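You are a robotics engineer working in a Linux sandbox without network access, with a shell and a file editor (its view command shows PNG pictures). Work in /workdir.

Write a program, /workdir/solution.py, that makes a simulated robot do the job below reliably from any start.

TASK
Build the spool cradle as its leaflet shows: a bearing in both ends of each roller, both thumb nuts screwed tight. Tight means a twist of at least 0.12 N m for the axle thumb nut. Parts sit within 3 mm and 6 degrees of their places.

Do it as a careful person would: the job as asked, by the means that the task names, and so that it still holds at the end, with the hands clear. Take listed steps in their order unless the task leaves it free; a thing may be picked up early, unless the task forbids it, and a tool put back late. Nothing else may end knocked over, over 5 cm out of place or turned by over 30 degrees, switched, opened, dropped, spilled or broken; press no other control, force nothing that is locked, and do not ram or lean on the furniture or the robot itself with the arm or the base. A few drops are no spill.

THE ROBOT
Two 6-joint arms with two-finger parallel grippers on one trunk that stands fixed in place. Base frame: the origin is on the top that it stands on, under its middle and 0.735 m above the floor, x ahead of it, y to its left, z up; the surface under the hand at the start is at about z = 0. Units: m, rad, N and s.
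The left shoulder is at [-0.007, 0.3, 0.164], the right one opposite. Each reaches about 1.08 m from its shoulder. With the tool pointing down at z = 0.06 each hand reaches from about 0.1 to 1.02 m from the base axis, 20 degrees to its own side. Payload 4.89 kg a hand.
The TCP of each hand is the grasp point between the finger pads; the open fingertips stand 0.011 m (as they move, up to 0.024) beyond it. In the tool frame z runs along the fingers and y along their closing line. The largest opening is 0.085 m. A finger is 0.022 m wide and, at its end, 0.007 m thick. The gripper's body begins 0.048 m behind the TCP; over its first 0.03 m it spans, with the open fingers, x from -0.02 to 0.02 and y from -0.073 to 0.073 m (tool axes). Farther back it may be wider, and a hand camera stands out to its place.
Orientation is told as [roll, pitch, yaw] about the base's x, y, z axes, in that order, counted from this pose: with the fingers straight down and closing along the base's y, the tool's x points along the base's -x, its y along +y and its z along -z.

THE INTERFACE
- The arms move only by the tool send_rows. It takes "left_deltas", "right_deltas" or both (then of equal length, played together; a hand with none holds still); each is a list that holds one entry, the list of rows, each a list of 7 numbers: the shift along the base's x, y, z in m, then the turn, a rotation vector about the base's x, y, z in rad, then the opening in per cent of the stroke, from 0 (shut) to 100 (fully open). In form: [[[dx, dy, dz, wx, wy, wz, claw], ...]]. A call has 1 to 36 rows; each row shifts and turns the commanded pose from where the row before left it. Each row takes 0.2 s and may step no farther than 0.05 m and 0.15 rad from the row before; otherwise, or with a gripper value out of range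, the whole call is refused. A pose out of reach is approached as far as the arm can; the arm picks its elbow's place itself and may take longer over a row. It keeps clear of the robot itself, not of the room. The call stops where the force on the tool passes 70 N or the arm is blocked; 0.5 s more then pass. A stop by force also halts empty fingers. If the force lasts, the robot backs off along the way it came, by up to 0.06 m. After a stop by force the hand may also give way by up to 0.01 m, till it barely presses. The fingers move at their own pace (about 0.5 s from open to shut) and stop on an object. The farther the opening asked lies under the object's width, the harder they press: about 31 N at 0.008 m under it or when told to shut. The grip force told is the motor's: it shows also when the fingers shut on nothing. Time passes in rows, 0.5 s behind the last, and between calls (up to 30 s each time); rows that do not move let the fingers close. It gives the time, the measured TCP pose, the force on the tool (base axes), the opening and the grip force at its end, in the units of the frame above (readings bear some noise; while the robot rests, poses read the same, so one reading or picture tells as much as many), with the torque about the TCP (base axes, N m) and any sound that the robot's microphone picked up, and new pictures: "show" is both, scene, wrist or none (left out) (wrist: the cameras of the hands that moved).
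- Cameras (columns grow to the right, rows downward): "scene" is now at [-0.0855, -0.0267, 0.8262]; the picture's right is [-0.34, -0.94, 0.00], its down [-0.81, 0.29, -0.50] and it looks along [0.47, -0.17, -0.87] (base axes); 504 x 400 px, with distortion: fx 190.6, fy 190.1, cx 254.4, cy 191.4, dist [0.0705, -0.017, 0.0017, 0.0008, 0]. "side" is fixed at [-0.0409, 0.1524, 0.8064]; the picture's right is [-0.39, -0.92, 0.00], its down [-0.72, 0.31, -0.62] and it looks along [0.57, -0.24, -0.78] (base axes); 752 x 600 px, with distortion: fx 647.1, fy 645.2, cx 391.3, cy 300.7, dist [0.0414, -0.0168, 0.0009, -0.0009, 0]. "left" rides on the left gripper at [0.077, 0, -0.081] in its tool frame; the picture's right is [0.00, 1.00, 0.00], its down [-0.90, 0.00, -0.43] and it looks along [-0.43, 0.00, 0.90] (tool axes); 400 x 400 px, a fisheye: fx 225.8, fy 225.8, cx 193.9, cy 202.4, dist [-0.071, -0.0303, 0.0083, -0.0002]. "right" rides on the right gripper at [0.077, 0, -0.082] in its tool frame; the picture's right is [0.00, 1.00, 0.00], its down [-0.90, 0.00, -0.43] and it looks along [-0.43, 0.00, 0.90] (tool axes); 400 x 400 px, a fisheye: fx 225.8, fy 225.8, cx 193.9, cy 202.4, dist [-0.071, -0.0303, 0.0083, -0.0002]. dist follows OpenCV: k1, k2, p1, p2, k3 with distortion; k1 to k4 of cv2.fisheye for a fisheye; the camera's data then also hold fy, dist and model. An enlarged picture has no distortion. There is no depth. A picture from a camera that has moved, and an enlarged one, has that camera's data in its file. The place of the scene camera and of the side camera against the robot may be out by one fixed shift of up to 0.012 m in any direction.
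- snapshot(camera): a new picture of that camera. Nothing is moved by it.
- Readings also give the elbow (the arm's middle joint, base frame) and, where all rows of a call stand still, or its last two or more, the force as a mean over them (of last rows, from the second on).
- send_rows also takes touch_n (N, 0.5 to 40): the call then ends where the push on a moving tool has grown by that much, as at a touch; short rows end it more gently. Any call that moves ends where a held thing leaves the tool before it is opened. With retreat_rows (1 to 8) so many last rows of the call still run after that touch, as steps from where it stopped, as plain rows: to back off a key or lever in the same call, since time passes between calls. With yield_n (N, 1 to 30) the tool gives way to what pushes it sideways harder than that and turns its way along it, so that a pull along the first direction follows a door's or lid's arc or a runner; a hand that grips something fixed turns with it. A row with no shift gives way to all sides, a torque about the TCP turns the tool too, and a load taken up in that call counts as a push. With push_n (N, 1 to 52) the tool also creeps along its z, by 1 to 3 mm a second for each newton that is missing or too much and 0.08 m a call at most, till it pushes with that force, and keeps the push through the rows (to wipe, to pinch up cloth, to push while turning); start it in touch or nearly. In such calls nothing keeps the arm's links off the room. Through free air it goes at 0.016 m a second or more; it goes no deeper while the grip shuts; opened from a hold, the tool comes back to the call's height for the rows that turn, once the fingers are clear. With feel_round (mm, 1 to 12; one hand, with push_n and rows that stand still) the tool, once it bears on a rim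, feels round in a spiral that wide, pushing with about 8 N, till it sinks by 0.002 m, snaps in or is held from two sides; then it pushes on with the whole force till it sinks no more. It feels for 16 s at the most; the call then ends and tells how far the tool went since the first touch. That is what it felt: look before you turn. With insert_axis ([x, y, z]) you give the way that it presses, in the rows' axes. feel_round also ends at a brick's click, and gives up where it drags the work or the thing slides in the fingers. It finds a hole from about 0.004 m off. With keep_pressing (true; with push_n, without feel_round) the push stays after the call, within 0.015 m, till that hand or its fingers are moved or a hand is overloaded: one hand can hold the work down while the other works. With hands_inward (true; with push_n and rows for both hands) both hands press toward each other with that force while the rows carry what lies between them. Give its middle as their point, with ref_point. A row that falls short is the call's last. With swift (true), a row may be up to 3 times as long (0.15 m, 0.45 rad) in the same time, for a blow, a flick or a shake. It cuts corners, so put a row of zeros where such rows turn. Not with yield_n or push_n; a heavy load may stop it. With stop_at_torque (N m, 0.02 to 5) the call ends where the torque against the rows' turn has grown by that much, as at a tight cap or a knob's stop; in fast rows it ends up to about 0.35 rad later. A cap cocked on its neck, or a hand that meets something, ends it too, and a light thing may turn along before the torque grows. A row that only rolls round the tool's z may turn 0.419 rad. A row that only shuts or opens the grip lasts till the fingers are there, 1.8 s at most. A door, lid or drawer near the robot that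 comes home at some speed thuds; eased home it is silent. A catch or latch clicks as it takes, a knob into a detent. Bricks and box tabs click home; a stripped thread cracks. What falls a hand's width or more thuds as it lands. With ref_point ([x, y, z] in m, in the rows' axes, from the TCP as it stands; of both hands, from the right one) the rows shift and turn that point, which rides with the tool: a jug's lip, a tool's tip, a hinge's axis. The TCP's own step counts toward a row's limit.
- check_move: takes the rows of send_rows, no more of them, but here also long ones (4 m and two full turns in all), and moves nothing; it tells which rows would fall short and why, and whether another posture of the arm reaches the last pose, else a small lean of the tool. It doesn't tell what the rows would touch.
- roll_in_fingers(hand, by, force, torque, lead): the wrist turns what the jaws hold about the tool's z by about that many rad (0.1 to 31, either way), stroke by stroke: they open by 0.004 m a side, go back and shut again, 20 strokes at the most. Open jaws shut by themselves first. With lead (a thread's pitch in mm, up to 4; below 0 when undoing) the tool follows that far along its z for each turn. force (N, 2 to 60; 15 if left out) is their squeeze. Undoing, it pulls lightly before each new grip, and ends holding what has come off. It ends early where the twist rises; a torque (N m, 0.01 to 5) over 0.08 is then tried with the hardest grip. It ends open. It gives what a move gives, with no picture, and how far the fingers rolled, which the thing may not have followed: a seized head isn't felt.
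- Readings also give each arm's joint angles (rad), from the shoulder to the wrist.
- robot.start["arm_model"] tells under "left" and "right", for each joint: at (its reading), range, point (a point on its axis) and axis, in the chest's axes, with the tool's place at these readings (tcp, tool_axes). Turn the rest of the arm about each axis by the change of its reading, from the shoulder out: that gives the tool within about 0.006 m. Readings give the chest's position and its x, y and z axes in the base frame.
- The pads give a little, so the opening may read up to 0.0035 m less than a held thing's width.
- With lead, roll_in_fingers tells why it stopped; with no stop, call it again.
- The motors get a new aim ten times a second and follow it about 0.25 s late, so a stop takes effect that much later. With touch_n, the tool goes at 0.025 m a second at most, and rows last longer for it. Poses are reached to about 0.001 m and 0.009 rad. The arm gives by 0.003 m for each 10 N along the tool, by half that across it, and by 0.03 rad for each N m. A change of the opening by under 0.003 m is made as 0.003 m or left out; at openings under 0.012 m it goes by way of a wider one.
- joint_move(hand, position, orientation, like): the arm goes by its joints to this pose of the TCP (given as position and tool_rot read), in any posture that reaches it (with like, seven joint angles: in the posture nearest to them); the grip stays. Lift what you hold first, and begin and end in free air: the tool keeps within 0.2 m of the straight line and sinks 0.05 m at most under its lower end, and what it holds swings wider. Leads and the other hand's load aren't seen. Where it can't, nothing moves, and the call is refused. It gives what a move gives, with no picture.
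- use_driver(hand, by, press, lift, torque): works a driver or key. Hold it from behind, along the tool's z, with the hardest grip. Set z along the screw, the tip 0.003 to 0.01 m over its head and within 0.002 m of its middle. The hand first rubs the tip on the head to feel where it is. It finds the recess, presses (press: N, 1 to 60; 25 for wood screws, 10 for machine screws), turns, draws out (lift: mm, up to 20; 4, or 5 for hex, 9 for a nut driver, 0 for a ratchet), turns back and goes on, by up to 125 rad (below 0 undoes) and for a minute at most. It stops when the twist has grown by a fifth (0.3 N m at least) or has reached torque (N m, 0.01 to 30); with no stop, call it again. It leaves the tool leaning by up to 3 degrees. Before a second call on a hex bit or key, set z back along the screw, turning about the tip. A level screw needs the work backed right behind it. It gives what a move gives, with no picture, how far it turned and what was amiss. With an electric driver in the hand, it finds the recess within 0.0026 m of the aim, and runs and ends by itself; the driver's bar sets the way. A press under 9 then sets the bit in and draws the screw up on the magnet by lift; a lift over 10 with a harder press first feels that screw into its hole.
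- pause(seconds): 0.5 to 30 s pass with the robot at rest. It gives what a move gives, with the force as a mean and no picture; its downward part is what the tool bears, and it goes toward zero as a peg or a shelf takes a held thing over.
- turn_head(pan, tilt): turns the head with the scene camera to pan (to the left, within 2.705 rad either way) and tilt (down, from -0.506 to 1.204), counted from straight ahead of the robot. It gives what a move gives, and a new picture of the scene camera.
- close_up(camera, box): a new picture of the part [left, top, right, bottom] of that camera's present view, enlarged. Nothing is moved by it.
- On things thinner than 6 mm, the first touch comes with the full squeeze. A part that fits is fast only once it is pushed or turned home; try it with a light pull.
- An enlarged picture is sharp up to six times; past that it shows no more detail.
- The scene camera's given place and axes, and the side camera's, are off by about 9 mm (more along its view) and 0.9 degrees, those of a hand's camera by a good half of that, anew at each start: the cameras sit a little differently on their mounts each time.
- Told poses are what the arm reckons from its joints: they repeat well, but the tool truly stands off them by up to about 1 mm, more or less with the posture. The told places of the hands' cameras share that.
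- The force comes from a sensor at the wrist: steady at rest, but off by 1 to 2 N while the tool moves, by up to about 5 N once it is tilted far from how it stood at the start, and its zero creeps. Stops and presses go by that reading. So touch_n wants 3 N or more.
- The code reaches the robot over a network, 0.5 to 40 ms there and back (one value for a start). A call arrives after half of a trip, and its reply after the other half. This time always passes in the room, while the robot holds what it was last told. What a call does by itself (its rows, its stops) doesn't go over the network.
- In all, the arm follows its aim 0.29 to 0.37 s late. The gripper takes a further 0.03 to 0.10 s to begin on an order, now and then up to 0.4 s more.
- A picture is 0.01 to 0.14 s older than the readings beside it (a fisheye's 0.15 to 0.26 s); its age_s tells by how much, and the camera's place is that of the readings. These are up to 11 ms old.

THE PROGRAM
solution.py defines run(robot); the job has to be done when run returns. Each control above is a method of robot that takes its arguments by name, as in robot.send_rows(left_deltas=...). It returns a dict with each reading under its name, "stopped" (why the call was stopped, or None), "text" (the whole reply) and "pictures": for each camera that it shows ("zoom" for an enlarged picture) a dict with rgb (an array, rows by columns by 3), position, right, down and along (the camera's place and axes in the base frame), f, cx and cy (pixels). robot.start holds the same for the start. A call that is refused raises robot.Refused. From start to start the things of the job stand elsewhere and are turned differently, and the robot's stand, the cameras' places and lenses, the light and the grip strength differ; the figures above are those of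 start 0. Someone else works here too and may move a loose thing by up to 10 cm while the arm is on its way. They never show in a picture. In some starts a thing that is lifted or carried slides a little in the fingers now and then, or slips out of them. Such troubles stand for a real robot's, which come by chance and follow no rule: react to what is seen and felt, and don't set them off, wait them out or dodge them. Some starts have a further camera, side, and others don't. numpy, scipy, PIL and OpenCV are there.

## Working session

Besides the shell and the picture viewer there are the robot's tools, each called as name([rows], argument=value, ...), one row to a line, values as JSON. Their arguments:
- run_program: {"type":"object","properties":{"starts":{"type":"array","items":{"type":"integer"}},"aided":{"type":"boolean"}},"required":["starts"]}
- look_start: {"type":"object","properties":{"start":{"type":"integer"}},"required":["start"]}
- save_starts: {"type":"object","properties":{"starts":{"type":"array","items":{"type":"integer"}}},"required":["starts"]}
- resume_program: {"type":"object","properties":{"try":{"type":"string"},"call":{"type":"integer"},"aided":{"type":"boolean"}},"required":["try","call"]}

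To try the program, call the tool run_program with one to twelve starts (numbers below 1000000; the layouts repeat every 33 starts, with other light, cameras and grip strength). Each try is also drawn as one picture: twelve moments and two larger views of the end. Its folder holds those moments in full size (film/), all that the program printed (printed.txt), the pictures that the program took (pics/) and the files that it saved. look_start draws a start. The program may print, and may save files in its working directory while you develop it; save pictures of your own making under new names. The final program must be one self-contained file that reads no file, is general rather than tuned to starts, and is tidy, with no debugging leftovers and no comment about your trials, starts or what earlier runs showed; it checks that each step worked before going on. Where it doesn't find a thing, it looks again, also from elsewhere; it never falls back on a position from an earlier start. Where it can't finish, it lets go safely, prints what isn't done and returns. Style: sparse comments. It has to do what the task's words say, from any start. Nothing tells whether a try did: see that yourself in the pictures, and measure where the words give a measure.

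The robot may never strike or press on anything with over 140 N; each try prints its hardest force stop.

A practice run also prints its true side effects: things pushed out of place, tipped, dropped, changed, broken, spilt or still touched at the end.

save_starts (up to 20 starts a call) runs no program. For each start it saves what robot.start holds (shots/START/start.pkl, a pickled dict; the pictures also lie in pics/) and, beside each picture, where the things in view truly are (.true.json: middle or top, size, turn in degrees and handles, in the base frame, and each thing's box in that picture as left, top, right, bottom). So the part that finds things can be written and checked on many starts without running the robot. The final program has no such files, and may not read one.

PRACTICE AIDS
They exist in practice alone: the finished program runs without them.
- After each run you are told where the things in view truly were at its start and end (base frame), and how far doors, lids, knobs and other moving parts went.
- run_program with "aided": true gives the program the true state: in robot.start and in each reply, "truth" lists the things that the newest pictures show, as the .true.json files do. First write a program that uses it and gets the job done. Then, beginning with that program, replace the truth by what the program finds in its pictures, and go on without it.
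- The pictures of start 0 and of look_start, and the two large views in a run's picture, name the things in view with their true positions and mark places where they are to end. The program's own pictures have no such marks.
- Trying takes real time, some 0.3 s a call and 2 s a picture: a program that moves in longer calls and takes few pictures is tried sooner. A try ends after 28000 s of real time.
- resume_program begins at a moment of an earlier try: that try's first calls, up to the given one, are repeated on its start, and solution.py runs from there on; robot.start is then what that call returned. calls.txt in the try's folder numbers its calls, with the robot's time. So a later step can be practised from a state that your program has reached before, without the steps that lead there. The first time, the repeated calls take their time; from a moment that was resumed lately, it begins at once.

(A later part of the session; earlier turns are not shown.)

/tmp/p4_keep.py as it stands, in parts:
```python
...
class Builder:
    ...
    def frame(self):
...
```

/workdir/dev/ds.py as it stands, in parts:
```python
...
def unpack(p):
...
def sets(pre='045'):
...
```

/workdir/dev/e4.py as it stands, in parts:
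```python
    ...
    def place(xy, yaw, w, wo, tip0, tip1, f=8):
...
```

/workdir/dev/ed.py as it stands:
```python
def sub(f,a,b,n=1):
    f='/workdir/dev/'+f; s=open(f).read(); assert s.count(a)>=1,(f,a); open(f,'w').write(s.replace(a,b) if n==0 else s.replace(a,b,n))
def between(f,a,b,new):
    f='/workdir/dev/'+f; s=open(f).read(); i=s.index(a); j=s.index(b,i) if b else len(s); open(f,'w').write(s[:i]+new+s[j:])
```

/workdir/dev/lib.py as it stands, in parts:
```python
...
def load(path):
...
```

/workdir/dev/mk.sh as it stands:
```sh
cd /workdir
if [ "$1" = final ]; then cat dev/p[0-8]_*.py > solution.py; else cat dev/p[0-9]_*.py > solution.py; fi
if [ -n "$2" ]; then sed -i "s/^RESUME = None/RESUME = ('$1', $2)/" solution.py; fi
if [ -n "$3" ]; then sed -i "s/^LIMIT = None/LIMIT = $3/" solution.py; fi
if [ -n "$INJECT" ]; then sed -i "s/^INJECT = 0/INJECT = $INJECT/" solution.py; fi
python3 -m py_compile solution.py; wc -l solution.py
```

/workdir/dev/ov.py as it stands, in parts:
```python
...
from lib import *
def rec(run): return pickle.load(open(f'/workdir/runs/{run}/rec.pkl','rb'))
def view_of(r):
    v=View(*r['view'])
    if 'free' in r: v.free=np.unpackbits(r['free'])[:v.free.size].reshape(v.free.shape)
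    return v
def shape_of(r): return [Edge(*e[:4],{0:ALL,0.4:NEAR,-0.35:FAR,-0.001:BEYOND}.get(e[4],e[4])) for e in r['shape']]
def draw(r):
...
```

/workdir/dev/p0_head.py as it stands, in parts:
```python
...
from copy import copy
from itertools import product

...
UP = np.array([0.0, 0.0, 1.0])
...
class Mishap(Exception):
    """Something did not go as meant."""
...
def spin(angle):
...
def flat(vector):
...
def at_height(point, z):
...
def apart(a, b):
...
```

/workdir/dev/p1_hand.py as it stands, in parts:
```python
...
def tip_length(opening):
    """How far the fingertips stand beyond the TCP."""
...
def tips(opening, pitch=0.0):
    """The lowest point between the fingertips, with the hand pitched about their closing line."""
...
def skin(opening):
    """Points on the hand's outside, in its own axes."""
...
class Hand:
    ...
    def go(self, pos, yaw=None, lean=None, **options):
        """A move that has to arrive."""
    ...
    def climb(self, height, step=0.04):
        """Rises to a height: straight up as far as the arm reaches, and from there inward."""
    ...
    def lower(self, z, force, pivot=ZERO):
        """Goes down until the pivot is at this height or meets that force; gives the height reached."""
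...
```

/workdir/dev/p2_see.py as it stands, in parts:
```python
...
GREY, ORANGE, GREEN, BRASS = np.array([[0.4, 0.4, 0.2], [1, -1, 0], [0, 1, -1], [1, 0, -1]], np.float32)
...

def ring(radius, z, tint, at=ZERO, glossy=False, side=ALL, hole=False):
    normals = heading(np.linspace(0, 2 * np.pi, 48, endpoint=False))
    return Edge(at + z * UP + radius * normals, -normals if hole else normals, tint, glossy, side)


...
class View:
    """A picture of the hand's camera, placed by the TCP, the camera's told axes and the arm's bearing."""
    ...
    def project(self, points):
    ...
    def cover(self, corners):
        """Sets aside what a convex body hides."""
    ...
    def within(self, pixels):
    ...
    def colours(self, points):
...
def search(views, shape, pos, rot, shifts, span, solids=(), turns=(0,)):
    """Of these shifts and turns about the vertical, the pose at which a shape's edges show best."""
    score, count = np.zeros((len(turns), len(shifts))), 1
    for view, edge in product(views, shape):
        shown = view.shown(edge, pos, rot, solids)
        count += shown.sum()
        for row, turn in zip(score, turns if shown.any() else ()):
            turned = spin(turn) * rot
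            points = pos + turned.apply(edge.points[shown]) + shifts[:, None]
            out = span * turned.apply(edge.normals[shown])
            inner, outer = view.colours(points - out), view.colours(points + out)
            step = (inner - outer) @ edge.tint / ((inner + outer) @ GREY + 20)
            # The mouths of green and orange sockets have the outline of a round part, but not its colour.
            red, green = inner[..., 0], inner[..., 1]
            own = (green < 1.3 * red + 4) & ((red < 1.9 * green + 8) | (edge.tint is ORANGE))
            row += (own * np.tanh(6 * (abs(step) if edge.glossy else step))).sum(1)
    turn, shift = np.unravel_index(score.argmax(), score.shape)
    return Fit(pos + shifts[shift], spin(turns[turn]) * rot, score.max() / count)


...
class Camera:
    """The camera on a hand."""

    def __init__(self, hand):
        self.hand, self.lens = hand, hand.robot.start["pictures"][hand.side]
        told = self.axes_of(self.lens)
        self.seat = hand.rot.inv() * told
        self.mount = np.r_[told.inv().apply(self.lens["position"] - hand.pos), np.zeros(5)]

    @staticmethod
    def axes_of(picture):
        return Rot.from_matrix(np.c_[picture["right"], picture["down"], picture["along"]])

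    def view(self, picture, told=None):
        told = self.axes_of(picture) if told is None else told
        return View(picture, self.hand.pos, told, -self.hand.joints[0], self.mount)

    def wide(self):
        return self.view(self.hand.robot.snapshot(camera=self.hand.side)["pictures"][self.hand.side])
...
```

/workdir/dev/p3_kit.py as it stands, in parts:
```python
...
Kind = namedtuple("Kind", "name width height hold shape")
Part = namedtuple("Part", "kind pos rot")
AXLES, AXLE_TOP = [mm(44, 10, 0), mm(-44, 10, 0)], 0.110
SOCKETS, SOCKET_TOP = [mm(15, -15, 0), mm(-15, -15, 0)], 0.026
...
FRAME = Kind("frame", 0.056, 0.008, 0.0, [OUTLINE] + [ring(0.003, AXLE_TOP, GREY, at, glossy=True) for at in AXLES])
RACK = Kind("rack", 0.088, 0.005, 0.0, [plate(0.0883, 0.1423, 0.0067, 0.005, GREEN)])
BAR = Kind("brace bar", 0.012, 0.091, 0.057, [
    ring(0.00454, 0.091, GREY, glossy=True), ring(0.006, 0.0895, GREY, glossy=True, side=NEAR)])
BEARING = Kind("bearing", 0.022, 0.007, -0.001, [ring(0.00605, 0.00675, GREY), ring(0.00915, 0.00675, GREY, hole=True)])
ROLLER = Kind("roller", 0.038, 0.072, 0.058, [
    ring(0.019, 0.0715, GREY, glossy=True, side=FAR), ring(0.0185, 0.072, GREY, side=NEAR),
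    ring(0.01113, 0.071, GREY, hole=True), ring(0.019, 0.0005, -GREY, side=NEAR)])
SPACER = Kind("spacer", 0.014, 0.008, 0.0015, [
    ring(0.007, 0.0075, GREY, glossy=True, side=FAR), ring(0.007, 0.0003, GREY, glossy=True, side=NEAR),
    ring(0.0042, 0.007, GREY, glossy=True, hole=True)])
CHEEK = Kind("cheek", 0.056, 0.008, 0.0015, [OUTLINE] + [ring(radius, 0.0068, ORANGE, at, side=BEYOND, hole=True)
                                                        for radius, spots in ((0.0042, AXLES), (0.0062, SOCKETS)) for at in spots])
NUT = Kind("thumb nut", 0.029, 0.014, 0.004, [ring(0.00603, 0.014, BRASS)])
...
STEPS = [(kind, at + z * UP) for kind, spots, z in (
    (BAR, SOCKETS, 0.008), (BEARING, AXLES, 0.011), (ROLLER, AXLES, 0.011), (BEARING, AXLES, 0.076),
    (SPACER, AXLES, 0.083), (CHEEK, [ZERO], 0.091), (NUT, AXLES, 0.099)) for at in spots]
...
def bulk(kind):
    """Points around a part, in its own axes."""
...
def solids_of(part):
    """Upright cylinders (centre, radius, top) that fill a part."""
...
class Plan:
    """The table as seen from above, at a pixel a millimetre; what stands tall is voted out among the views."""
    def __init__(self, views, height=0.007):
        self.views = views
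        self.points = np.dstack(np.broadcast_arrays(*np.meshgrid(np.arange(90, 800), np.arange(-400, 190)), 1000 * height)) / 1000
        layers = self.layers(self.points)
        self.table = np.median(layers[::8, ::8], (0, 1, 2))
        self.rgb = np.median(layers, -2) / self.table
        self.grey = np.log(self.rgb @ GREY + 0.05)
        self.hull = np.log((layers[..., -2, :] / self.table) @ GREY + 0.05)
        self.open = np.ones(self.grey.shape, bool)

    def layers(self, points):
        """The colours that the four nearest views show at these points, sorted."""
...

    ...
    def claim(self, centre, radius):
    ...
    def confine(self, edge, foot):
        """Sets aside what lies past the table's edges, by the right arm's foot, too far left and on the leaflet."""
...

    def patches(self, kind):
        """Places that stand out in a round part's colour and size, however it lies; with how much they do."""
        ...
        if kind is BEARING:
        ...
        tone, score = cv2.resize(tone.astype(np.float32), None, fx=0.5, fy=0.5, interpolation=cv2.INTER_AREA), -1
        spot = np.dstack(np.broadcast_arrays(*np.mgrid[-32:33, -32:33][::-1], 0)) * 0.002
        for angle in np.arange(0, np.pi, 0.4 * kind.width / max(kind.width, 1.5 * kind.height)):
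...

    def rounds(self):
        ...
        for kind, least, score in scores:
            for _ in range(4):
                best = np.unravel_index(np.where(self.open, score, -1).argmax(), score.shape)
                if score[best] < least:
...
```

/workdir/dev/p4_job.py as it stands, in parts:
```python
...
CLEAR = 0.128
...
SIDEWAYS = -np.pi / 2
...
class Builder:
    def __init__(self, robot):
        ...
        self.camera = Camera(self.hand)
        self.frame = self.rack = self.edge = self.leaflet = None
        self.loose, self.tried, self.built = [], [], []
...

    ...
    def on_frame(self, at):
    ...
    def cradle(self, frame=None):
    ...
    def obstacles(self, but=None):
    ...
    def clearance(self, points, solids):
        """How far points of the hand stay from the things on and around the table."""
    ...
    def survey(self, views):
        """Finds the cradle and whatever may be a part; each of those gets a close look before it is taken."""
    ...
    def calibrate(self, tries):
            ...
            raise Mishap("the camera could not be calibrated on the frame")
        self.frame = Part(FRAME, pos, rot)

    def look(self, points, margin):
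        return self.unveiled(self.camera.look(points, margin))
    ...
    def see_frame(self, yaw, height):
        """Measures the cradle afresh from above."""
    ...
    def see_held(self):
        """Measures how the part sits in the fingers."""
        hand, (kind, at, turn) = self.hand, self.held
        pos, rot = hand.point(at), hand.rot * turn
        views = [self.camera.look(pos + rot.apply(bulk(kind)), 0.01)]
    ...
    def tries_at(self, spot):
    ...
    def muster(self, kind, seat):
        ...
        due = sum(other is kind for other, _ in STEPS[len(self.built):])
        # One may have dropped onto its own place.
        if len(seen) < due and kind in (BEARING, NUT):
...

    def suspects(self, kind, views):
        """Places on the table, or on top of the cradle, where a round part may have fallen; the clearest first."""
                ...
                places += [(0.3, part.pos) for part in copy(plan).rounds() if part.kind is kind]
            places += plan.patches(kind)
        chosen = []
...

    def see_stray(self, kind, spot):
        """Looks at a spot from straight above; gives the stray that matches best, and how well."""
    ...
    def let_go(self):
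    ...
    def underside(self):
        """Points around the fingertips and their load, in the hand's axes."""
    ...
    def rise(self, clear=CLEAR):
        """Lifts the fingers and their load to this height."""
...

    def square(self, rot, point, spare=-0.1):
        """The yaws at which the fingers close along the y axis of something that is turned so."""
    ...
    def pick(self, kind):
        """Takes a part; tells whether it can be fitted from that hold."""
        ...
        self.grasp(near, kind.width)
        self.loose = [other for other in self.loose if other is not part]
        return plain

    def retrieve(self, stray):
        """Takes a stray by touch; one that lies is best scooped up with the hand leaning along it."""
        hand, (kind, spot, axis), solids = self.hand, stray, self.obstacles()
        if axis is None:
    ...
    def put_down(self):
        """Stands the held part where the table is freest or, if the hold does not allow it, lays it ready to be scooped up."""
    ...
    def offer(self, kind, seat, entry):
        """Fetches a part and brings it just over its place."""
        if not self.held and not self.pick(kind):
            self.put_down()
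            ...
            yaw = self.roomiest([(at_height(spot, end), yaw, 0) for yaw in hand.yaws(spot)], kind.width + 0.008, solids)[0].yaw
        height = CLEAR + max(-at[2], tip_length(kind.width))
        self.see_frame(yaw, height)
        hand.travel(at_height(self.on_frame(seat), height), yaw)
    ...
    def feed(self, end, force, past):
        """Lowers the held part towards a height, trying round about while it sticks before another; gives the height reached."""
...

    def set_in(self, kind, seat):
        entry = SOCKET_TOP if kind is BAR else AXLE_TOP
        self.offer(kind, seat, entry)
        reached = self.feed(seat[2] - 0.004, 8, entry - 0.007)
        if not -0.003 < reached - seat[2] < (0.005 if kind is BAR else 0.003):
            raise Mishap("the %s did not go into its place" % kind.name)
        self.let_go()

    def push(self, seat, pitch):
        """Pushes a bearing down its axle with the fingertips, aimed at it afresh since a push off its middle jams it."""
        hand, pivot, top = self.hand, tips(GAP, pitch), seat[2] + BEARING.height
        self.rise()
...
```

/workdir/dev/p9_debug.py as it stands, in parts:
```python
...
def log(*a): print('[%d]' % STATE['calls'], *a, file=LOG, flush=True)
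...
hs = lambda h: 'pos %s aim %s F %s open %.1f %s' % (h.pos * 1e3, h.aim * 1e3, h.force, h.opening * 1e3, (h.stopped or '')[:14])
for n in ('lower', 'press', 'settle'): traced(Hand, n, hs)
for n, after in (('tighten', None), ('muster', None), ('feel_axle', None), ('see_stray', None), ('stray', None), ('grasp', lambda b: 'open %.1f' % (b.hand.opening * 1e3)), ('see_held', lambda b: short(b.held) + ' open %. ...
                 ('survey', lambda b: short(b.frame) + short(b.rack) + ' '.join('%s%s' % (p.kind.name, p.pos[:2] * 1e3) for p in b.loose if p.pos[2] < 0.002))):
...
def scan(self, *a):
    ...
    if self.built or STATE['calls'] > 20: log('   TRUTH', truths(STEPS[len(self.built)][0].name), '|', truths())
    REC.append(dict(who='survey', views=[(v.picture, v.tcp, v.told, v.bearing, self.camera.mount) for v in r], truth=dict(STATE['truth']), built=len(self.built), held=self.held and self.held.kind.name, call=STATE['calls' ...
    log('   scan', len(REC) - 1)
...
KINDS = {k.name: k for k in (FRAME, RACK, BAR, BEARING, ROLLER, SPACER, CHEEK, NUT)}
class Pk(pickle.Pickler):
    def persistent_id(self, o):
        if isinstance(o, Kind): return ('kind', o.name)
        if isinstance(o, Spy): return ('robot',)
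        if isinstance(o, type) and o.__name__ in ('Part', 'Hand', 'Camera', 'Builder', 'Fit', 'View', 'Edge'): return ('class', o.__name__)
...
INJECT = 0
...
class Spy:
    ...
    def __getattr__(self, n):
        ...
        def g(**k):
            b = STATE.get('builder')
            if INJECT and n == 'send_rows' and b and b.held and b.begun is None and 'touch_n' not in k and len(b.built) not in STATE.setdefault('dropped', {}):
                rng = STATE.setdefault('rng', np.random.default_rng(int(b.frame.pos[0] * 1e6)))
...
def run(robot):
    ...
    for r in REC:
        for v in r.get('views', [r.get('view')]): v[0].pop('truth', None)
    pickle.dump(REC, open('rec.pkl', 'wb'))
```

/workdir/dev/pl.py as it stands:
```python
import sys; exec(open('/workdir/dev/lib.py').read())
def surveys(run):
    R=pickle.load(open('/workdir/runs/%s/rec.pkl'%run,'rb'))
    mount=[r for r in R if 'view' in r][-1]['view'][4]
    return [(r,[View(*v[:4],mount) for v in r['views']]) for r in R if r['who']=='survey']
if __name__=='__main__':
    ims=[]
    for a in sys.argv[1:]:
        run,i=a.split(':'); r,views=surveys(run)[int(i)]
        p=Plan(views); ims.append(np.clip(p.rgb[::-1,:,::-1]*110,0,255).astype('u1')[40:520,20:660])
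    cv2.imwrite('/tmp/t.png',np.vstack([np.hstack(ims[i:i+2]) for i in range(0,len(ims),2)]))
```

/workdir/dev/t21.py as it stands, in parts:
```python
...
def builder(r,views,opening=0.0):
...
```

View /tmp/t.png

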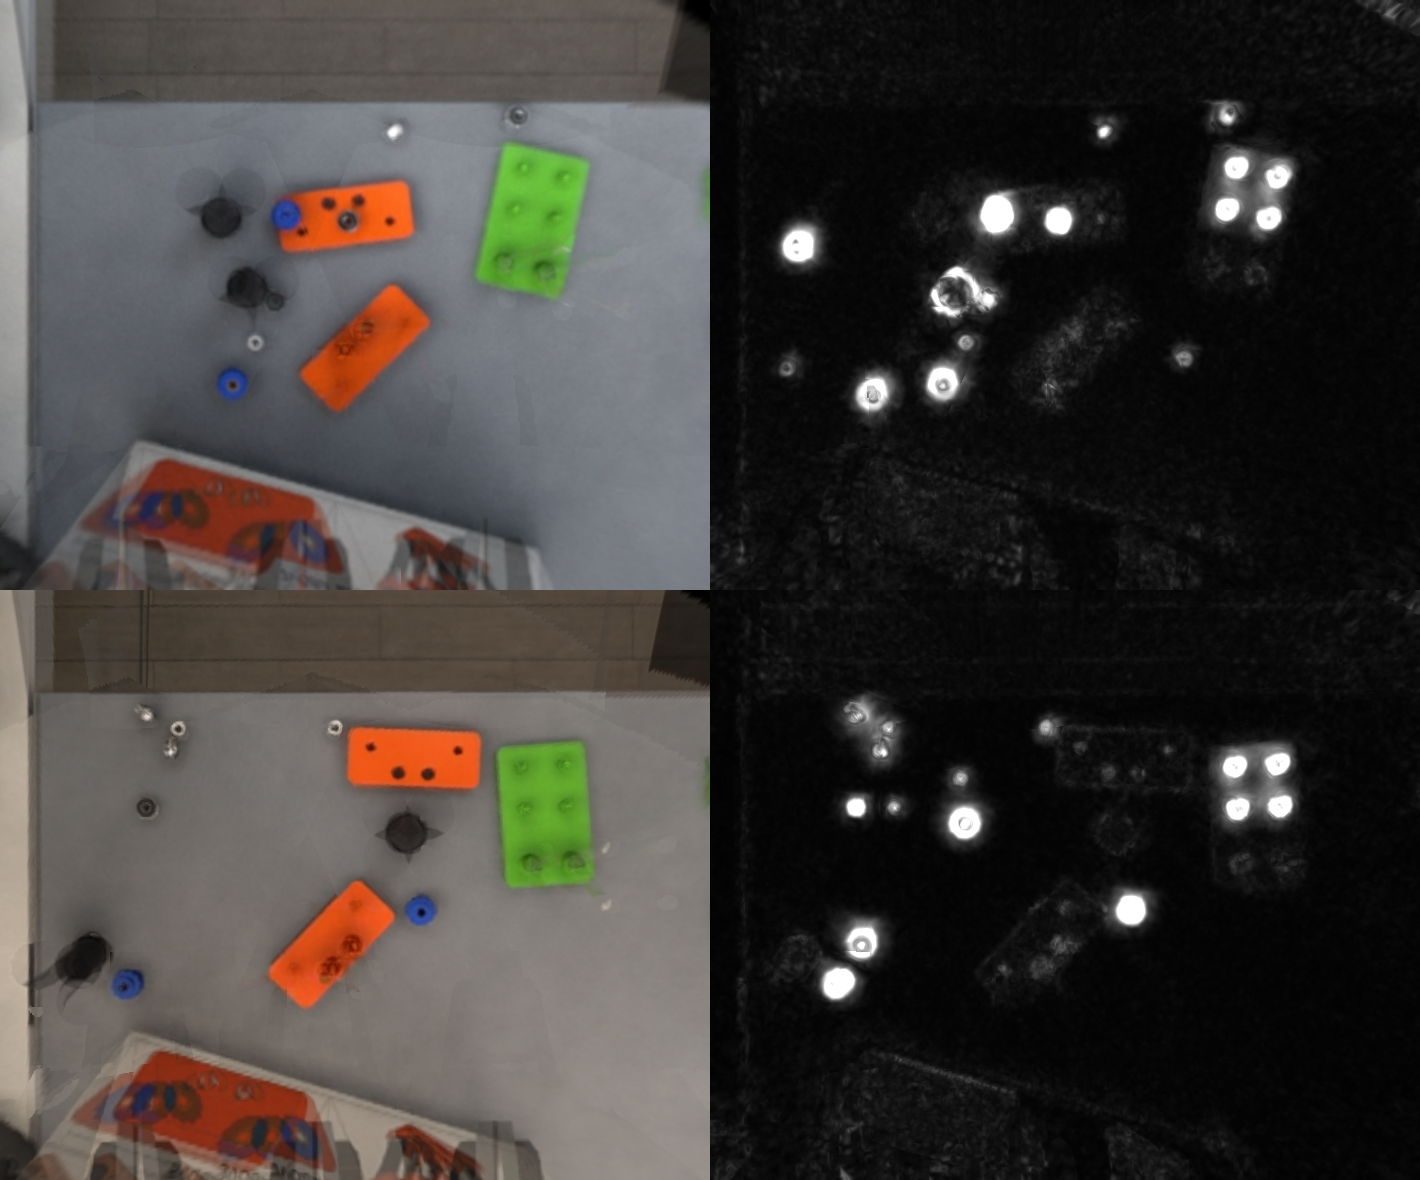

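```bash
cd /workdir; python3 - <<'EOF'
import sys; sys.path.insert(0,'/workdir/dev')
from ed import *
between('p2_see.py','            # The mouths of green','            row +=','''            # The mouths of sockets have the outline of a round part, but not its colour.
            own = unpainted(inner) | (edge.tint is ORANGE)
''')
sub('p2_see.py','def ring(radius','''def unpainted(rgb):
    """Whether a colour is neither the rack's green nor the plates' orange."""
    red, green, blue = np.moveaxis(rgb, -1, 0)
    return (green < 1.3 * np.maximum(red, blue) + 4) & (red < 1.9 * green + 8)


def ring(radius''')
between('p3_kit.py','        self.views = views\n','        self.table =','''        self.points = np.dstack(np.broadcast_arrays(*np.meshgrid(np.arange(90, 800), np.arange(-400, 190)), 1000 * height)) / 1000
        self.pictures = [view.colours(self.points) for view in views]
        ranges = [np.linalg.norm(self.points - view.eye, axis=-1) + (~view.within(view.project(self.points)) | (rgb.max(-1) < 6))
                  for view, rgb in zip(views, self.pictures)]
        self.nearest = np.stack(ranges, -1).argsort(-1)[..., :4, None]
        layers = self.layers(self.pictures)
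''')
between('p3_kit.py','    def layers(self','    @staticmethod\n    def share','''    def layers(self, pictures):
        """Of one picture for each view, the values of the four nearest views at each point, sorted."""
        return np.sort(np.take_along_axis(np.stack(pictures, -2), self.nearest, -2), -2)

''')
between('p3_kit.py','    def patches(self','        spot = np.dstack','''    def novelty(self, earlier):
        """By how much each point differs both from what earlier views showed there and from the bare table."""
        pictures = []
        for rgb, view in zip(self.pictures, earlier):
            bare = cv2.medianBlur(rgb.astype(np.uint8), 121).astype(np.float32)
            now, *others = (np.log(cv2.GaussianBlur(each, (0, 0), 1) + 12) for each in (rgb, view.colours(self.points), bare))
            odd = np.minimum(*(abs(now - other).max(-1) for other in others))
            pictures.append(cv2.blur(odd.clip(0, 0.6) * unpainted(rgb), (5, 5))[..., None])
        return self.layers(pictures)[..., 1, 0]

    def patches(self, kind, earlier):
        """Places where something new shows in a round part's size, however it lies; with how much it stands out."""
        tone, score = cv2.resize(self.novelty(earlier) * self.open, None, fx=0.5, fy=0.5, interpolation=cv2.INTER_AREA), -1
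''')
sub('p4_job.py','plan.patches(kind)','plan.patches(kind, self.earlier)')
sub('p4_job.py','self.edge = self.leaflet = None','self.edge = self.leaflet = self.earlier = None')
sub('p4_job.py','        self.frame = Part(FRAME, pos, rot)\n\n    def look(','        self.frame, self.earlier = Part(FRAME, pos, rot), surveyed\n\n    def look(')
between('p4_job.py','        # One may have dropped onto its own place.','    def suspects','''        if len(seen) < due and kind is not CHEEK:
            self.begun = self.feel_seat(kind, seat)
        self.loose = seen + [part for part in self.loose if part.kind is not kind]
        return len(seen) >= due or self.begun is not None

    def feel_seat(self, kind, seat):
        """How high a part sits that has dropped onto its own place, if one has."""
        hand, gap = self.hand, 0.011
        least = AXLE_TOP - 0.004 if kind in (BEARING, NUT) else seat[2] + kind.height - 0.003
        self.see_frame(SIDEWAYS, CLEAR + 0.025)
        hand.go(at_height(self.on_frame(seat), CLEAR), opening=gap, pivot=tips(gap), rest=2)
        top = hand.lower(least - 0.002, 4, tips(gap))
        self.rise()
        return top - kind.height if top > least else None

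''')
between('p4_job.py','    def set_in(self','    def push(self','''    def set_in(self, kind, seat):
        entry, reached, self.begun = SOCKET_TOP if kind is BAR else AXLE_TOP, self.begun, None
        if reached is None:
            self.offer(kind, seat, entry)
            reached = self.feed(seat[2] - 0.004, 8, entry - 0.007)
        if not -0.003 < reached - seat[2] < (0.005 if kind is BAR else 0.003):
            raise Mishap("the %s did not go into its place" % kind.name)
        if self.held:
            self.let_go()

''')
sub('p4_job.py','    def square(self','''    def carry(self, pos, yaw):
        """Takes a part that was just grasped towards a place, low over the table for as long as nothing is in the way."""
        hand, droop = self.hand, 0.15 * self.held.kind.height
        hand.climb(hand.aim[2] + 0.025 + droop, step=0.02)
        points = np.vstack([skin(hand.opening), self.underside() - droop * UP])
        solids = [(centre, radius + 0.008, top) for centre, radius, top in self.obstacles()]
        poses = [(hand.aim + share * flat(pos - hand.aim), hand.yaw + share * (yaw - hand.yaw)) for share in np.linspace(0, 1, 60)]
        free = list(takewhile(lambda pose: self.clearance(pose[0] + spin(pose[1]).apply(points), solids) > 0.008, poses))
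        if len(free) > 5:
            hand.go(*free[-1], rest=1)

    def square(self''')
sub('p0_head.py','from itertools import product','from itertools import product, takewhile')
between('p4_job.py','        if not self.held and not self.pick(kind):','        hand, (kind, at, turn) = self.hand, self.held\n        spot = self.on_frame(seat)','''        fresh = not self.held
        if fresh and not self.pick(kind):
            self.put_down()
            if not self.pick(kind):
                raise Mishap("there is no room to take the %s" % kind.name)
''')
sub('p4_job.py','''        height = CLEAR + max(-at[2], tip_length(kind.width))
''','''        if fresh:
            self.carry(spot, yaw)
        height = CLEAR + max(-at[2], tip_length(kind.width))
''')
sub('p9_debug.py',"('feel_axle', None)","('feel_seat', None), ('suspects', None), ('carry', lambda b: hs(b.hand))")
EOF
sh dev/mk.sh; grep -n "self.views\|\.layers(" dev/p[0-8]*.py; sed -n '/def patches/,/return found/p' dev/p3_kit.py; cat dev/t24.py | head -30
```

```text
1517 solution.py
dev/p3_kit.py:107:        layers = self.layers(self.pictures)
dev/p3_kit.py:216:        return self.layers(pictures)[..., 1, 0]
    def patches(self, kind, earlier):
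        """Places where something new shows in a round part's size, however it lies; with how much it stands out."""
        tone, score = cv2.resize(self.novelty(earlier) * self.open, None, fx=0.5, fy=0.5, interpolation=cv2.INTER_AREA), -1
        spot = np.dstack(np.broadcast_arrays(*np.mgrid[-32:33, -32:33][::-1], 0)) * 0.002
        for angle in np.arange(0, np.pi, 0.4 * kind.width / max(kind.width, 1.5 * kind.height)):
            own = (spot @ spin(angle).as_matrix())[..., :2]
            out = abs(own) - [kind.height / 2, kind.width / 2]
            areas = [out.max(-1) < 0] + [(abs(out[..., k] - 0.005) < 0.003) & (out[..., 1 - k] < 0) & (way * own[..., k] > 0)
                                         for k in (0, 1) for way in (1, -1)]
            body, *borders = (cv2.filter2D(tone, -1, area / area.sum()) for area in areas)
            along, across = body - np.maximum(*borders[:2]), body - np.maximum(*borders[2:])
            score = np.maximum(score, 0.6 * across + 0.4 * np.minimum(along, across))
        found = []
        for _ in range(3):
            best = np.unravel_index(np.where(self.open[::2, ::2], score, -1).argmax(), score.shape)
            found.append((score[best], self.points[::2, ::2][best]))
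            self.claim(found[-1][1], max(kind.width, kind.height) / 2 + 0.006)
        return found
import sys; sys.path.insert(0,"/workdir/dev"); from t21 import *
# first surveys, uncalibrated and calibrated, with finger masks
for run in sys.argv[1:]:
    R=pickle.load(open('/workdir/runs/%s/rec.pkl'%run,'rb')); r=R[0]; good=[x for x in R if 'view' in x][-1]['view'][4]
    out=run
    for mount in (r['views'][0][4],good):
        views=[View(*v[:4],mount) for v in r['views']]; b,T=builder(r,views,0.085); b.camera.mount=mount; b.survey(views)
        fr=[t for t in T if 'frame' in t['name']][0]
        miss=[t['name'].split()[-1] for t in T for k,key in list(KEY.items())+[('cheek','cheek')] if key in t['name'] and not any(p.kind.name==k and apart(p.pos,t['centre'])<0.007 for p in b.loose)]
        out+=' | fr %.0f %.0f n %d miss %s'%(1e3*apart(b.frame.pos,fr['centre']),np.degrees(wrap(swing_twist(b.frame.rot)[1])-np.radians(fr['yaw'])),len(b.loose),miss if mount is good else len(miss))
    print(out)
```

```bash
cd /workdir; python3 - <<'EOF'
import sys; sys.path.insert(0,'/workdir/dev')
from ed import *
between('p4_job.py','    def suspects(self','    def see_stray','''    def suspects(self, kind, views, known):
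        """Places on the table, or on top of the cradle, where a round part may have fallen; the clearest first."""
        summit, places = max([0] + [top for _, radius, top in self.cradle() if radius > 0.0145]), []
        for height in [summit + kind.height] * bool(summit > 0.05 > kind.height) + [0.02, 0.007]:
            for view, (centre, radius, top) in product(views, known):
                if top > 0.05 > height:
                    view.cover(flat(centre) + bulk(Kind("", 2 * radius + 0.004, top + 0.002, 0, [])))
            plan = Plan(views, height)
            plan.confine(self.edge, self.leaflet)
            if height > 0.05:
                plan.open &= np.linalg.norm((plan.points - self.frame.pos)[..., :2], axis=-1) < 0.07
            for centre, radius, top in known:
                if top > summit if height > 0.05 else top > 0.009 or radius < 0.0145:
                    plan.claim(centre, radius + 0.002)
            places += plan.patches(kind, self.earlier)
        chosen = []
        for contrast, place in sorted(places, key=lambda place: -place[0]):
            if contrast > 0.05 and all(np.linalg.norm(place - other) > 0.018 for _, other in chosen):
                chosen.append((contrast, place))
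        return chosen

    def stray(self, kind, views):
        """Looks closely at each suspect place; gives the best match that is not a part known to be there."""
        known = self.cradle() + [solid for part in self.loose if part.kind is kind for solid in solids_of(part)]
        floors, best, found = [solid for solid in self.obstacles() if solid[1] > 0.0145], 0.6, None
        for contrast, place in self.suspects(kind, views, known):
            floor = max([0] + [top for centre, radius, top in floors if apart(centre, place) < radius and top < place[2] + 0.002])
            stray, match = self.see_stray(kind, at_height(place, floor))
            merit = match + min(contrast, 0.2) - 0.05 * self.tries_at(stray.spot)
            if merit > best and not any(apart(centre, stray.spot) < radius and top > floor + 0.006 + 0.01 * (radius > 0.0145)
                                        for centre, radius, top in known):
                best, found = merit, stray
            if best > 1:
                break
        return found

''')
sub('p4_job.py','hand, (kind, spot, axis), solids = self.hand, stray, self.obstacles()','hand, (kind, spot, axis), solids = self.hand, stray, self.obstacles(but=stray.spot)')
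EOF
cat > dev/t29.py <<'EOF'
from ds import *
K={'bearing':BEARING,'spacer':SPACER,'nut':NUT}; KN={k.name:k for k in (BAR,BEARING,ROLLER,SPACER,CHEEK,NUT)}
for n,D in sets():
    if not D['looks']: continue
    S=D['state']; before=[unpack(p) for p in D['before']]
    for t,looks in D['looks']:
        if 'bar' in t['name']: continue
        kind=K[t['name'].split()[-1]]; c=np.array(t['centre'])
        b=Builder.__new__(Builder); b.frame=Part(FRAME,*S['frame']); b.rack=Part(RACK,*S['rack']); b.edge,b.leaflet,b.earlier,b.built=S['edge'],S['leaflet'],before,[]
        others=[(flat(o['centre']),K[o['name'].split()[-1]].width/2+0.002,0.012) for o,_ in D['looks'] if o is not t]
        r=b.suspects(kind,[unpack(p) for p in D['after']],b.cradle()+others)
        print(n,kind.name,t['tilt'],(c*1e3).astype(int),' '.join(('*%.2f(%d)'%(s,apart(p,c)*1e3) if apart(p,c)<0.014 else '%.2f'%s) for s,p in r))
EOF
cd dev; time python3 t29.py
```

```text
100 bearing 0 [440 -32  12] *0.32(2) 0.31 0.23
100 bearing 180 [ 366 -113    4] 0.31 *0.23(7) 0.16 0.11
100 bearing 180 [610  74   4] 0.31 0.23 *0.19(4) 0.16
100 spacer 90 [486  59   6] *0.33(2) 0.28 0.27
100 spacer 0 [ 347 -155    4] 0.28 0.27 *0.14(3) 0.14
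100 thumb nut 0 [ 323 -196    7] 0.30 *0.27(8) 0.11
100 thumb nut 180 [377 -26  15] *0.35(5) 0.30 0.11
104 bearing 0 [ 360 -223    4] *0.11(6) 0.08 0.07 *0.06(12)
104 bearing 0 [585 -49   9] *0.29(1) 0.08 0.07 0.06
104 bearing 0 [380 -98   4] *0.18(0) 0.08 0.07 0.06
104 spacer 180 [488 -74   4] *0.19(0) 0.07 0.06
104 spacer 0 [174 -41   4] *0.12(1) 0.07 0.06
104 thumb nut 180 [335  46   7] *0.33(4)
106 bearing 90 [262  31  10] 0.33 *0.17(3) 0.08 0.08
106 bearing 90 [236  67  10] 0.33 *0.18(12) 0.08 0.07
106 bearing 0 [236 -28   4] 0.33 *0.32(1) 0.12
106 spacer 0 [425  52   4] 0.37 *0.22(1) 0.12
106 spacer 0 [268  52   4] 0.37 *0.22(2)
106 thumb nut 180 [ 214 -206    7] *0.34(11) 0.08
106 thumb nut 180 [ 511 -133    7] *0.38(5) 0.20 0.08
108 bearing 0 [407 -43   4] *0.23(3) 0.16 0.11 0.10 0.09
108 bearing 162 [535 -15   7] *0.24(3) 0.17 0.16 0.10
108 spacer 0 [271  -9   4] *0.22(1) 0.20 0.19
108 spacer 0 [378 -38   4] 0.20 *0.18(2) 0.15
108 thumb nut 180 [ 447 -282    7] *0.36(4) 0.14 0.07
108 thumb nut 0 [277  50   7] *0.26(3) 0.14 0.10 0.07
t99 bearing 0 [495  25   4] *0.31(1) 0.15 0.10 0.08 0.05
t99 bearing 180 [654  44   4] *0.29(0) 0.10 0.08 0.05 0.05
t99 bearing 180 [189 -37   4] *0.26(1) 0.15 0.10 0.08 0.05
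t99 spacer 0 [ 145 -192    4] 0.17 *0.15(1) 0.11 0.10 0.05
real	1m30.455s
user	1m30.790s
sys	0m1.080s
```

```bash
cd /workdir; cat dev/t21.py | head -24; for r in 031_start36 031_start44 031_start37 031_start33 033_start69 034_start36 035_start36 036_start44 037_start44 039_start11; do echo $r $(grep -c "  scan " runs/$r/log.txt); done
```

```text
import sys; exec(open('/workdir/dev/pl.py').read().split("if __name__")[0])
KEY={'brace bar':'brace bar','bearing':'sealed','roller':'flanged','spacer':'spacer','thumb nut':'nut'}
def builder(r,views,opening=0.0):
    b=Builder.__new__(Builder); b.held=None; b.edge=b.leaflet=b.rack=None; b.loose=[]; b.built=STEPS[:r['built']]
    b.camera=Fake(); b.camera.mount=r['views'][0][4] if r['call']>20 else None
    T=list(r['truth'].values()); fr=[t for t in T if 'frame' in t['name']][0]
    b.frame=Part(FRAME,flat(fr['centre']),spin(np.radians(fr['yaw'])))
    for v in views:
        h=Hand.__new__(Hand); h.pos=v.tcp; h.rot=spin(SIDEWAYS); h.opening=opening; b.hand=h; b.unveiled(v)
    return b,T
if __name__=='__main__':
  ims=[]
  for run in sys.argv[1:]:
    seen=set()
    for i,(r,views) in enumerate(surveys(run)):
        if r['call']<45 or not r['truth']: continue
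        b,T=builder(r,views); kind=STEPS[r['built']][0]
        if kind is CHEEK: continue
        mine=[t for t in T if KEY[kind.name] in t['name']]
        b.survey(views)
        up=lambda p:any(apart(p.pos,t['centre'])<0.008 and (t['tilt']<4 or t['tilt']>176) for t in mine)
        false=[p.pos[:2]*1e3 for p in b.loose if p.kind is kind and not up(p) and p.pos[2]<0.002]
        b.loose=[p for p in b.loose if p.kind is not kind or up(p)]
        known=[p.pos for p in b.loose if p.kind is kind]+[b.on_frame(at) for k,at in b.built if k is kind]
031_start36 7
031_start44 9
031_start37 2
031_start33 2
033_start69 1
034_start36 1
035_start36 3
036_start44 2
037_start44 2
039_start11 1
```

```bash
cd /workdir; cat > dev/t30.py <<'EOF'
import sys; sys.path.insert(0,'/workdir/dev'); from t21 import *
for run,first in [a.split(':') if ':' in a else (a,a) for a in sys.argv[1:]]:
    R0=pickle.load(open('/workdir/runs/%s/rec.pkl'%first,'rb')); r0=[r for r in R0 if r['who']=='survey'][0]; seen=set()
    for r,views in surveys(run):
        if r['call']<45 or not r['truth']: continue
        b,T=builder(r,views); kind=STEPS[r['built']][0]
        if kind is CHEEK: continue
        b.earlier=[View(*v[:4],b.camera.mount) for v in r0['views']]
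        mine=[t for t in T if KEY[kind.name] in t['name']]; key=str([t['centre'] for t in mine])
        if key in seen: continue
        seen.add(key); b.survey(views)
        up=lambda p:any(apart(p.pos,t['centre'])<0.008 and (t['tilt']<4 or t['tilt']>176) for t in mine)
        b.loose=[p for p in b.loose if p.kind is not kind or up(p)]
        known=b.cradle()+[s for p in b.loose if p.kind is kind for s in solids_of(p)]
        lost=[t for t in mine if not any(apart(s[0],t['centre'])<0.008 and s[2]>0.006 and (t['tilt']<4 or t['tilt']>176) for s in known)]
        if not lost: continue
        c=lost[0]['centre']; res=b.suspects(kind,views,known)
        print(run,kind.name,lost[0]['tilt'],(np.array(c)*1e3).astype(int),' '.join(('*%.2f(%d)'%(s,apart(p,c)*1e3) if apart(p,c)<0.04 else '%.2f'%s) for s,p in res))
EOF
python3 dev/t30.py 031_start36 031_start44 031_start37 031_start33 033_start69:032_start69 034_start36:031_start36 035_start36:031_start36 036_start44:031_start44 037_start44:031_start44
```

```text
031_start36 brace bar 90 [396 -33   6] *0.18(5) 0.07 0.06 0.06 0.06
031_start36 brace bar 90 [396 -33   6] *0.16(3) 0.06 0.06 0.05Traceback (most recent call last):
  File "/workdir/dev/t30.py", line 3, in <module>
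    R0=pickle.load(open('/workdir/runs/%s/rec.pkl'%first,'rb')); r0=[r for r in R0 if r['who']=='survey'][0]; seen=set()
                   ~~~~^^^^^^^^^^^^^^^^^^^^^^^^^^^^^^^^^^^^^^^
FileNotFoundError: [Errno 2] No such file or directory: '/workdir/runs/031_start44/rec.pkl'
```

```bash
cd /workdir; python3 dev/t30.py 031_start37 031_start33 033_start69:032_start69 034_start36:031_start36 035_start36:031_start36 036_start44:039_start11 037_start44:039_start11 2>&1 | tail; python3 - <<'EOF'
import sys; sys.path.insert(0,'/workdir/dev')
from ed import *
# keep the record small: pictures as PNG
sub('p9_debug.py',"""        for v in r.get('views', [r.get('view')]): v[0].pop('truth', None)
    pickle.dump(REC, open('rec.pkl', 'wb'))""","""        for v in r.get('views', [r.get('view')]):
            v[0].pop('truth', None)
            if v[0]['rgb'].ndim == 3: v[0]['rgb'] = cv2.imencode('.jpg', v[0]['rgb'], [cv2.IMWRITE_JPEG_QUALITY, 97]) [1].ravel()
    pickle.dump(REC, open('rec.pkl', 'wb'))""")
sub('p9_debug.py',"""    REC.append(dict(who='survey'""","""    REC.append(dict(who='survey'""")
sub('p9_debug.py',"""            if INJECT and n == 'send_rows'""","""            if INJECT and n == 'send_rows'""")
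sub('ov.py',"def rec(run): return pickle.load(open(f'/workdir/runs/{run}/rec.pkl','rb'))","""def rec(run):
    R=pickle.load(open(f'/workdir/runs/{run}/rec.pkl','rb'))
    for r in R:
        for v in r.get('views',[r.get('view')]):
            if v[0]['rgb'].ndim==1: v[0]['rgb']=cv2.imdecode(v[0]['rgb'],1)
    return R""")
sub('p9_debug.py',"""        if isinstance(o, Spy): return ('robot',)""","""        if isinstance(o, Spy): return ('robot',)""")
EOF
cat dev/pl.py; grep -n "_see_stray\|see_stray" dev/p9_debug.py | cut -c1-80
```

```text
035_start36 brace bar 90 [396 -33   6] *0.16(5) 0.06 0.05 0.05
035_start36 brace bar 180 [360 -40  46] 0.07 0.06 0.05
036_start44 roller 90 [ 222 -164   19] *0.22(19) 0.07 0.07
036_start44 roller 90 [ 222 -164   19] *0.25(17) 0.10 0.07
037_start44 roller 90 [ 222 -164   19] *0.24(17) 0.09 0.08
import sys; exec(open('/workdir/dev/lib.py').read())
def surveys(run):
    R=pickle.load(open('/workdir/runs/%s/rec.pkl'%run,'rb'))
    mount=[r for r in R if 'view' in r][-1]['view'][4]
    return [(r,[View(*v[:4],mount) for v in r['views']]) for r in R if r['who']=='survey']
if __name__=='__main__':
    ims=[]
    for a in sys.argv[1:]:
        run,i=a.split(':'); r,views=surveys(run)[int(i)]
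        p=Plan(views); ims.append(np.clip(p.rgb[::-1,:,::-1]*110,0,255).astype('u1')[40:520,20:660])
    cv2.imwrite('/tmp/t.png',np.vstack([np.hstack(ims[i:i+2]) for i in range(0,len(ims),2)]))
37:for n, after in (('tighten', None), ('muster', None), ('feel_seat', None), ('
```

```bash
cd /workdir; python3 - <<'EOF'
import sys; sys.path.insert(0,'/workdir/dev')
from ed import *
sub('p3_kit.py','odd.clip(0, 0.6)','odd')
sub('p9_debug.py',"class Pk(pickle.Pickler):","""View.__getstate__ = lambda v: {k: x for k, x in v.__dict__.items() if k != 'rgb'}
def _set(v, d): v.__dict__.update(d); v.rgb = v.picture['rgb'].astype(np.float32)
View.__setstate__ = _set
class Pk(pickle.Pickler):""")
sub('pl.py',"    mount=[r","""    for r in R:
        for v in r.get('views',[r.get('view')]):
            if v[0]['rgb'].ndim==1: v[0]['rgb']=cv2.imdecode(v[0]['rgb'],1)
    mount=[r""")
EOF
(cd dev; python3 t29.py | cut -c1-75 > /tmp/a.txt) & python3 dev/t30.py 035_start36:031_start36 036_start44:039_start11 037_start44:039_start11; wait; grep -o "^.*\]\|\*[^ ]*" /tmp/a.txt | paste - - | cut -c1-60 | paste - - 
```

```text
035_start36 brace bar 90 [396 -33   6] *0.16(5) 0.07 0.06 0.05
035_start36 brace bar 180 [360 -40  46] 0.07 0.06 0.06
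036_start44 roller 90 [ 222 -164   19] *0.26(19) 0.07 0.07
036_start44 roller 90 [ 222 -164   19] *0.31(17) 0.10 0.08
037_start44 roller 90 [ 222 -164   19] *0.29(17) 0.09 0.08
100 bearing 0 [440 -32  12]	*0.36(2)	100 bearing 180 [ 366 -113    4]	100 bearing 180 [610  74   
*0.19(4)	100 spacer 90 [486  59   6]	*0.33(2)	100 spacer 0 [ 347 -155    4]
*0.14(3)	100 thumb nut 0 [ 323 -196    7]	*0.31(8)	100 thumb nut 180 [377 -26  15]
*0.49(5)	104 bearing 0 [ 360 -223    4]	*0.11(6)	*0.06(12)
104 bearing 0 [585 -49   9]	*0.32(1)	104 bearing 0 [380 -98   4]	*0.19(0)
104 spacer 180 [488 -74   4]	*0.19(0)	104 spacer 0 [174 -41   4]	*0.12(1)
104 thumb nut 180 [335  46   7]	*0.41(2)	106 bearing 90 [262  31  10]	*0.19(3)
106 bearing 90 [236  67  10]	*0.18(12)	106 bearing 0 [236 -28   4]	*0.39(1)
106 spacer 0 [425  52   4]	*0.23(1)	106 spacer 0 [268  52   4]	*0.24(2)
106 thumb nut 180 [ 214 -206    7]	*0.47(2)	106 thumb nut 180 [ 511 -133    7]	*0.55(3)
108 bearing 0 [407 -43   4]	*0.27(3)	108 bearing 162 [535 -15   7]	*0.26(3)
108 spacer 0 [271  -9   4]	*0.24(1)	108 spacer 0 [378 -38   4]	*0.18(2)
108 thumb nut 180 [ 447 -282    7]	*0.50(4)	108 thumb nut 0 [277  50   7]	*0.30(1)
t99 bearing 0 [495  25   4]	*0.40(1)	t99 bearing 180 [654  44   4]	*0.38(2)
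t99 bearing 180 [189 -37   4]	*0.29(1)	t99 spacer 0 [ 145 -192    4]	*0.15(1)
```

```bash
cd /workdir; python3 - <<'EOF'
import sys; sys.path.insert(0,'/workdir/dev')
from ed import *
between('p3_kit.py','            bare = cv2.medianBlur','        return self.layers(pictures)','''            bare = cv2.medianBlur(rgb.astype(np.uint8), 121).astype(np.float32)
            then = view.colours(self.points) * view.within(view.project(self.points))[..., None]
            now, *others = (np.log(cv2.GaussianBlur(each, (0, 0), 1) + 12) for each in (rgb, then, bare))
            odd = np.minimum(*(abs(now - other).max(-1) for other in others))
            pictures.append(cv2.blur(odd * unpainted(rgb), (5, 5))[..., None])
''')
sub('p3_kit.py','''            then = view.colours(self.points) * view.within(view.project(self.points))[..., None]
''','''            then = np.where(view.within(view.project(self.points))[..., None], view.colours(self.points), bare)
''')
sub('p3_kit.py','''        for _ in range(3):
            best = np.unravel_index(np.where(self.open[::2''','''        for _ in range(4):
            best = np.unravel_index(np.where(self.open[::2''')
sub('p4_job.py','''        self.loose = [other for other in self.loose if other is not part]
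''','''        self.loose = [other for other in self.loose if other is not part]
        for view in self.earlier:
            view.cover(near.pos + near.rot.apply(1.1 * bulk(kind)))
''')
sub('t30.py',"        mine=[t","        for v in b.earlier:\n            for t in r0['truth'].values():\n                if KEY[kind.name] in t['name']: v.cover(flat(t['centre'])+1.1*bulk(kind))\n        mine=[t")
EOF
python3 dev/t30.py 035_start36:031_start36 036_start44:039_start11 037_start44:039_start11; INJECT=0.4 sh dev/mk.sh
```

```text
035_start36 brace bar 90 [396 -33   6] *0.16(5) 0.07 0.06 0.05
035_start36 brace bar 180 [360 -40  46] 0.07 0.06 0.06
036_start44 roller 90 [ 222 -164   19] *0.45(8) 0.07 0.07 0.06
036_start44 roller 90 [ 222 -164   19] *0.45(8) 0.10 0.08 0.05
037_start44 roller 90 [ 222 -164   19] *0.46(8) 0.09 0.08 0.07
1519 solution.py
```

```bash
cd /workdir; grep -n "^INJECT" solution.py; wc -l solution.py
```

```text
1464:INJECT = 0.4
1519 solution.py
```

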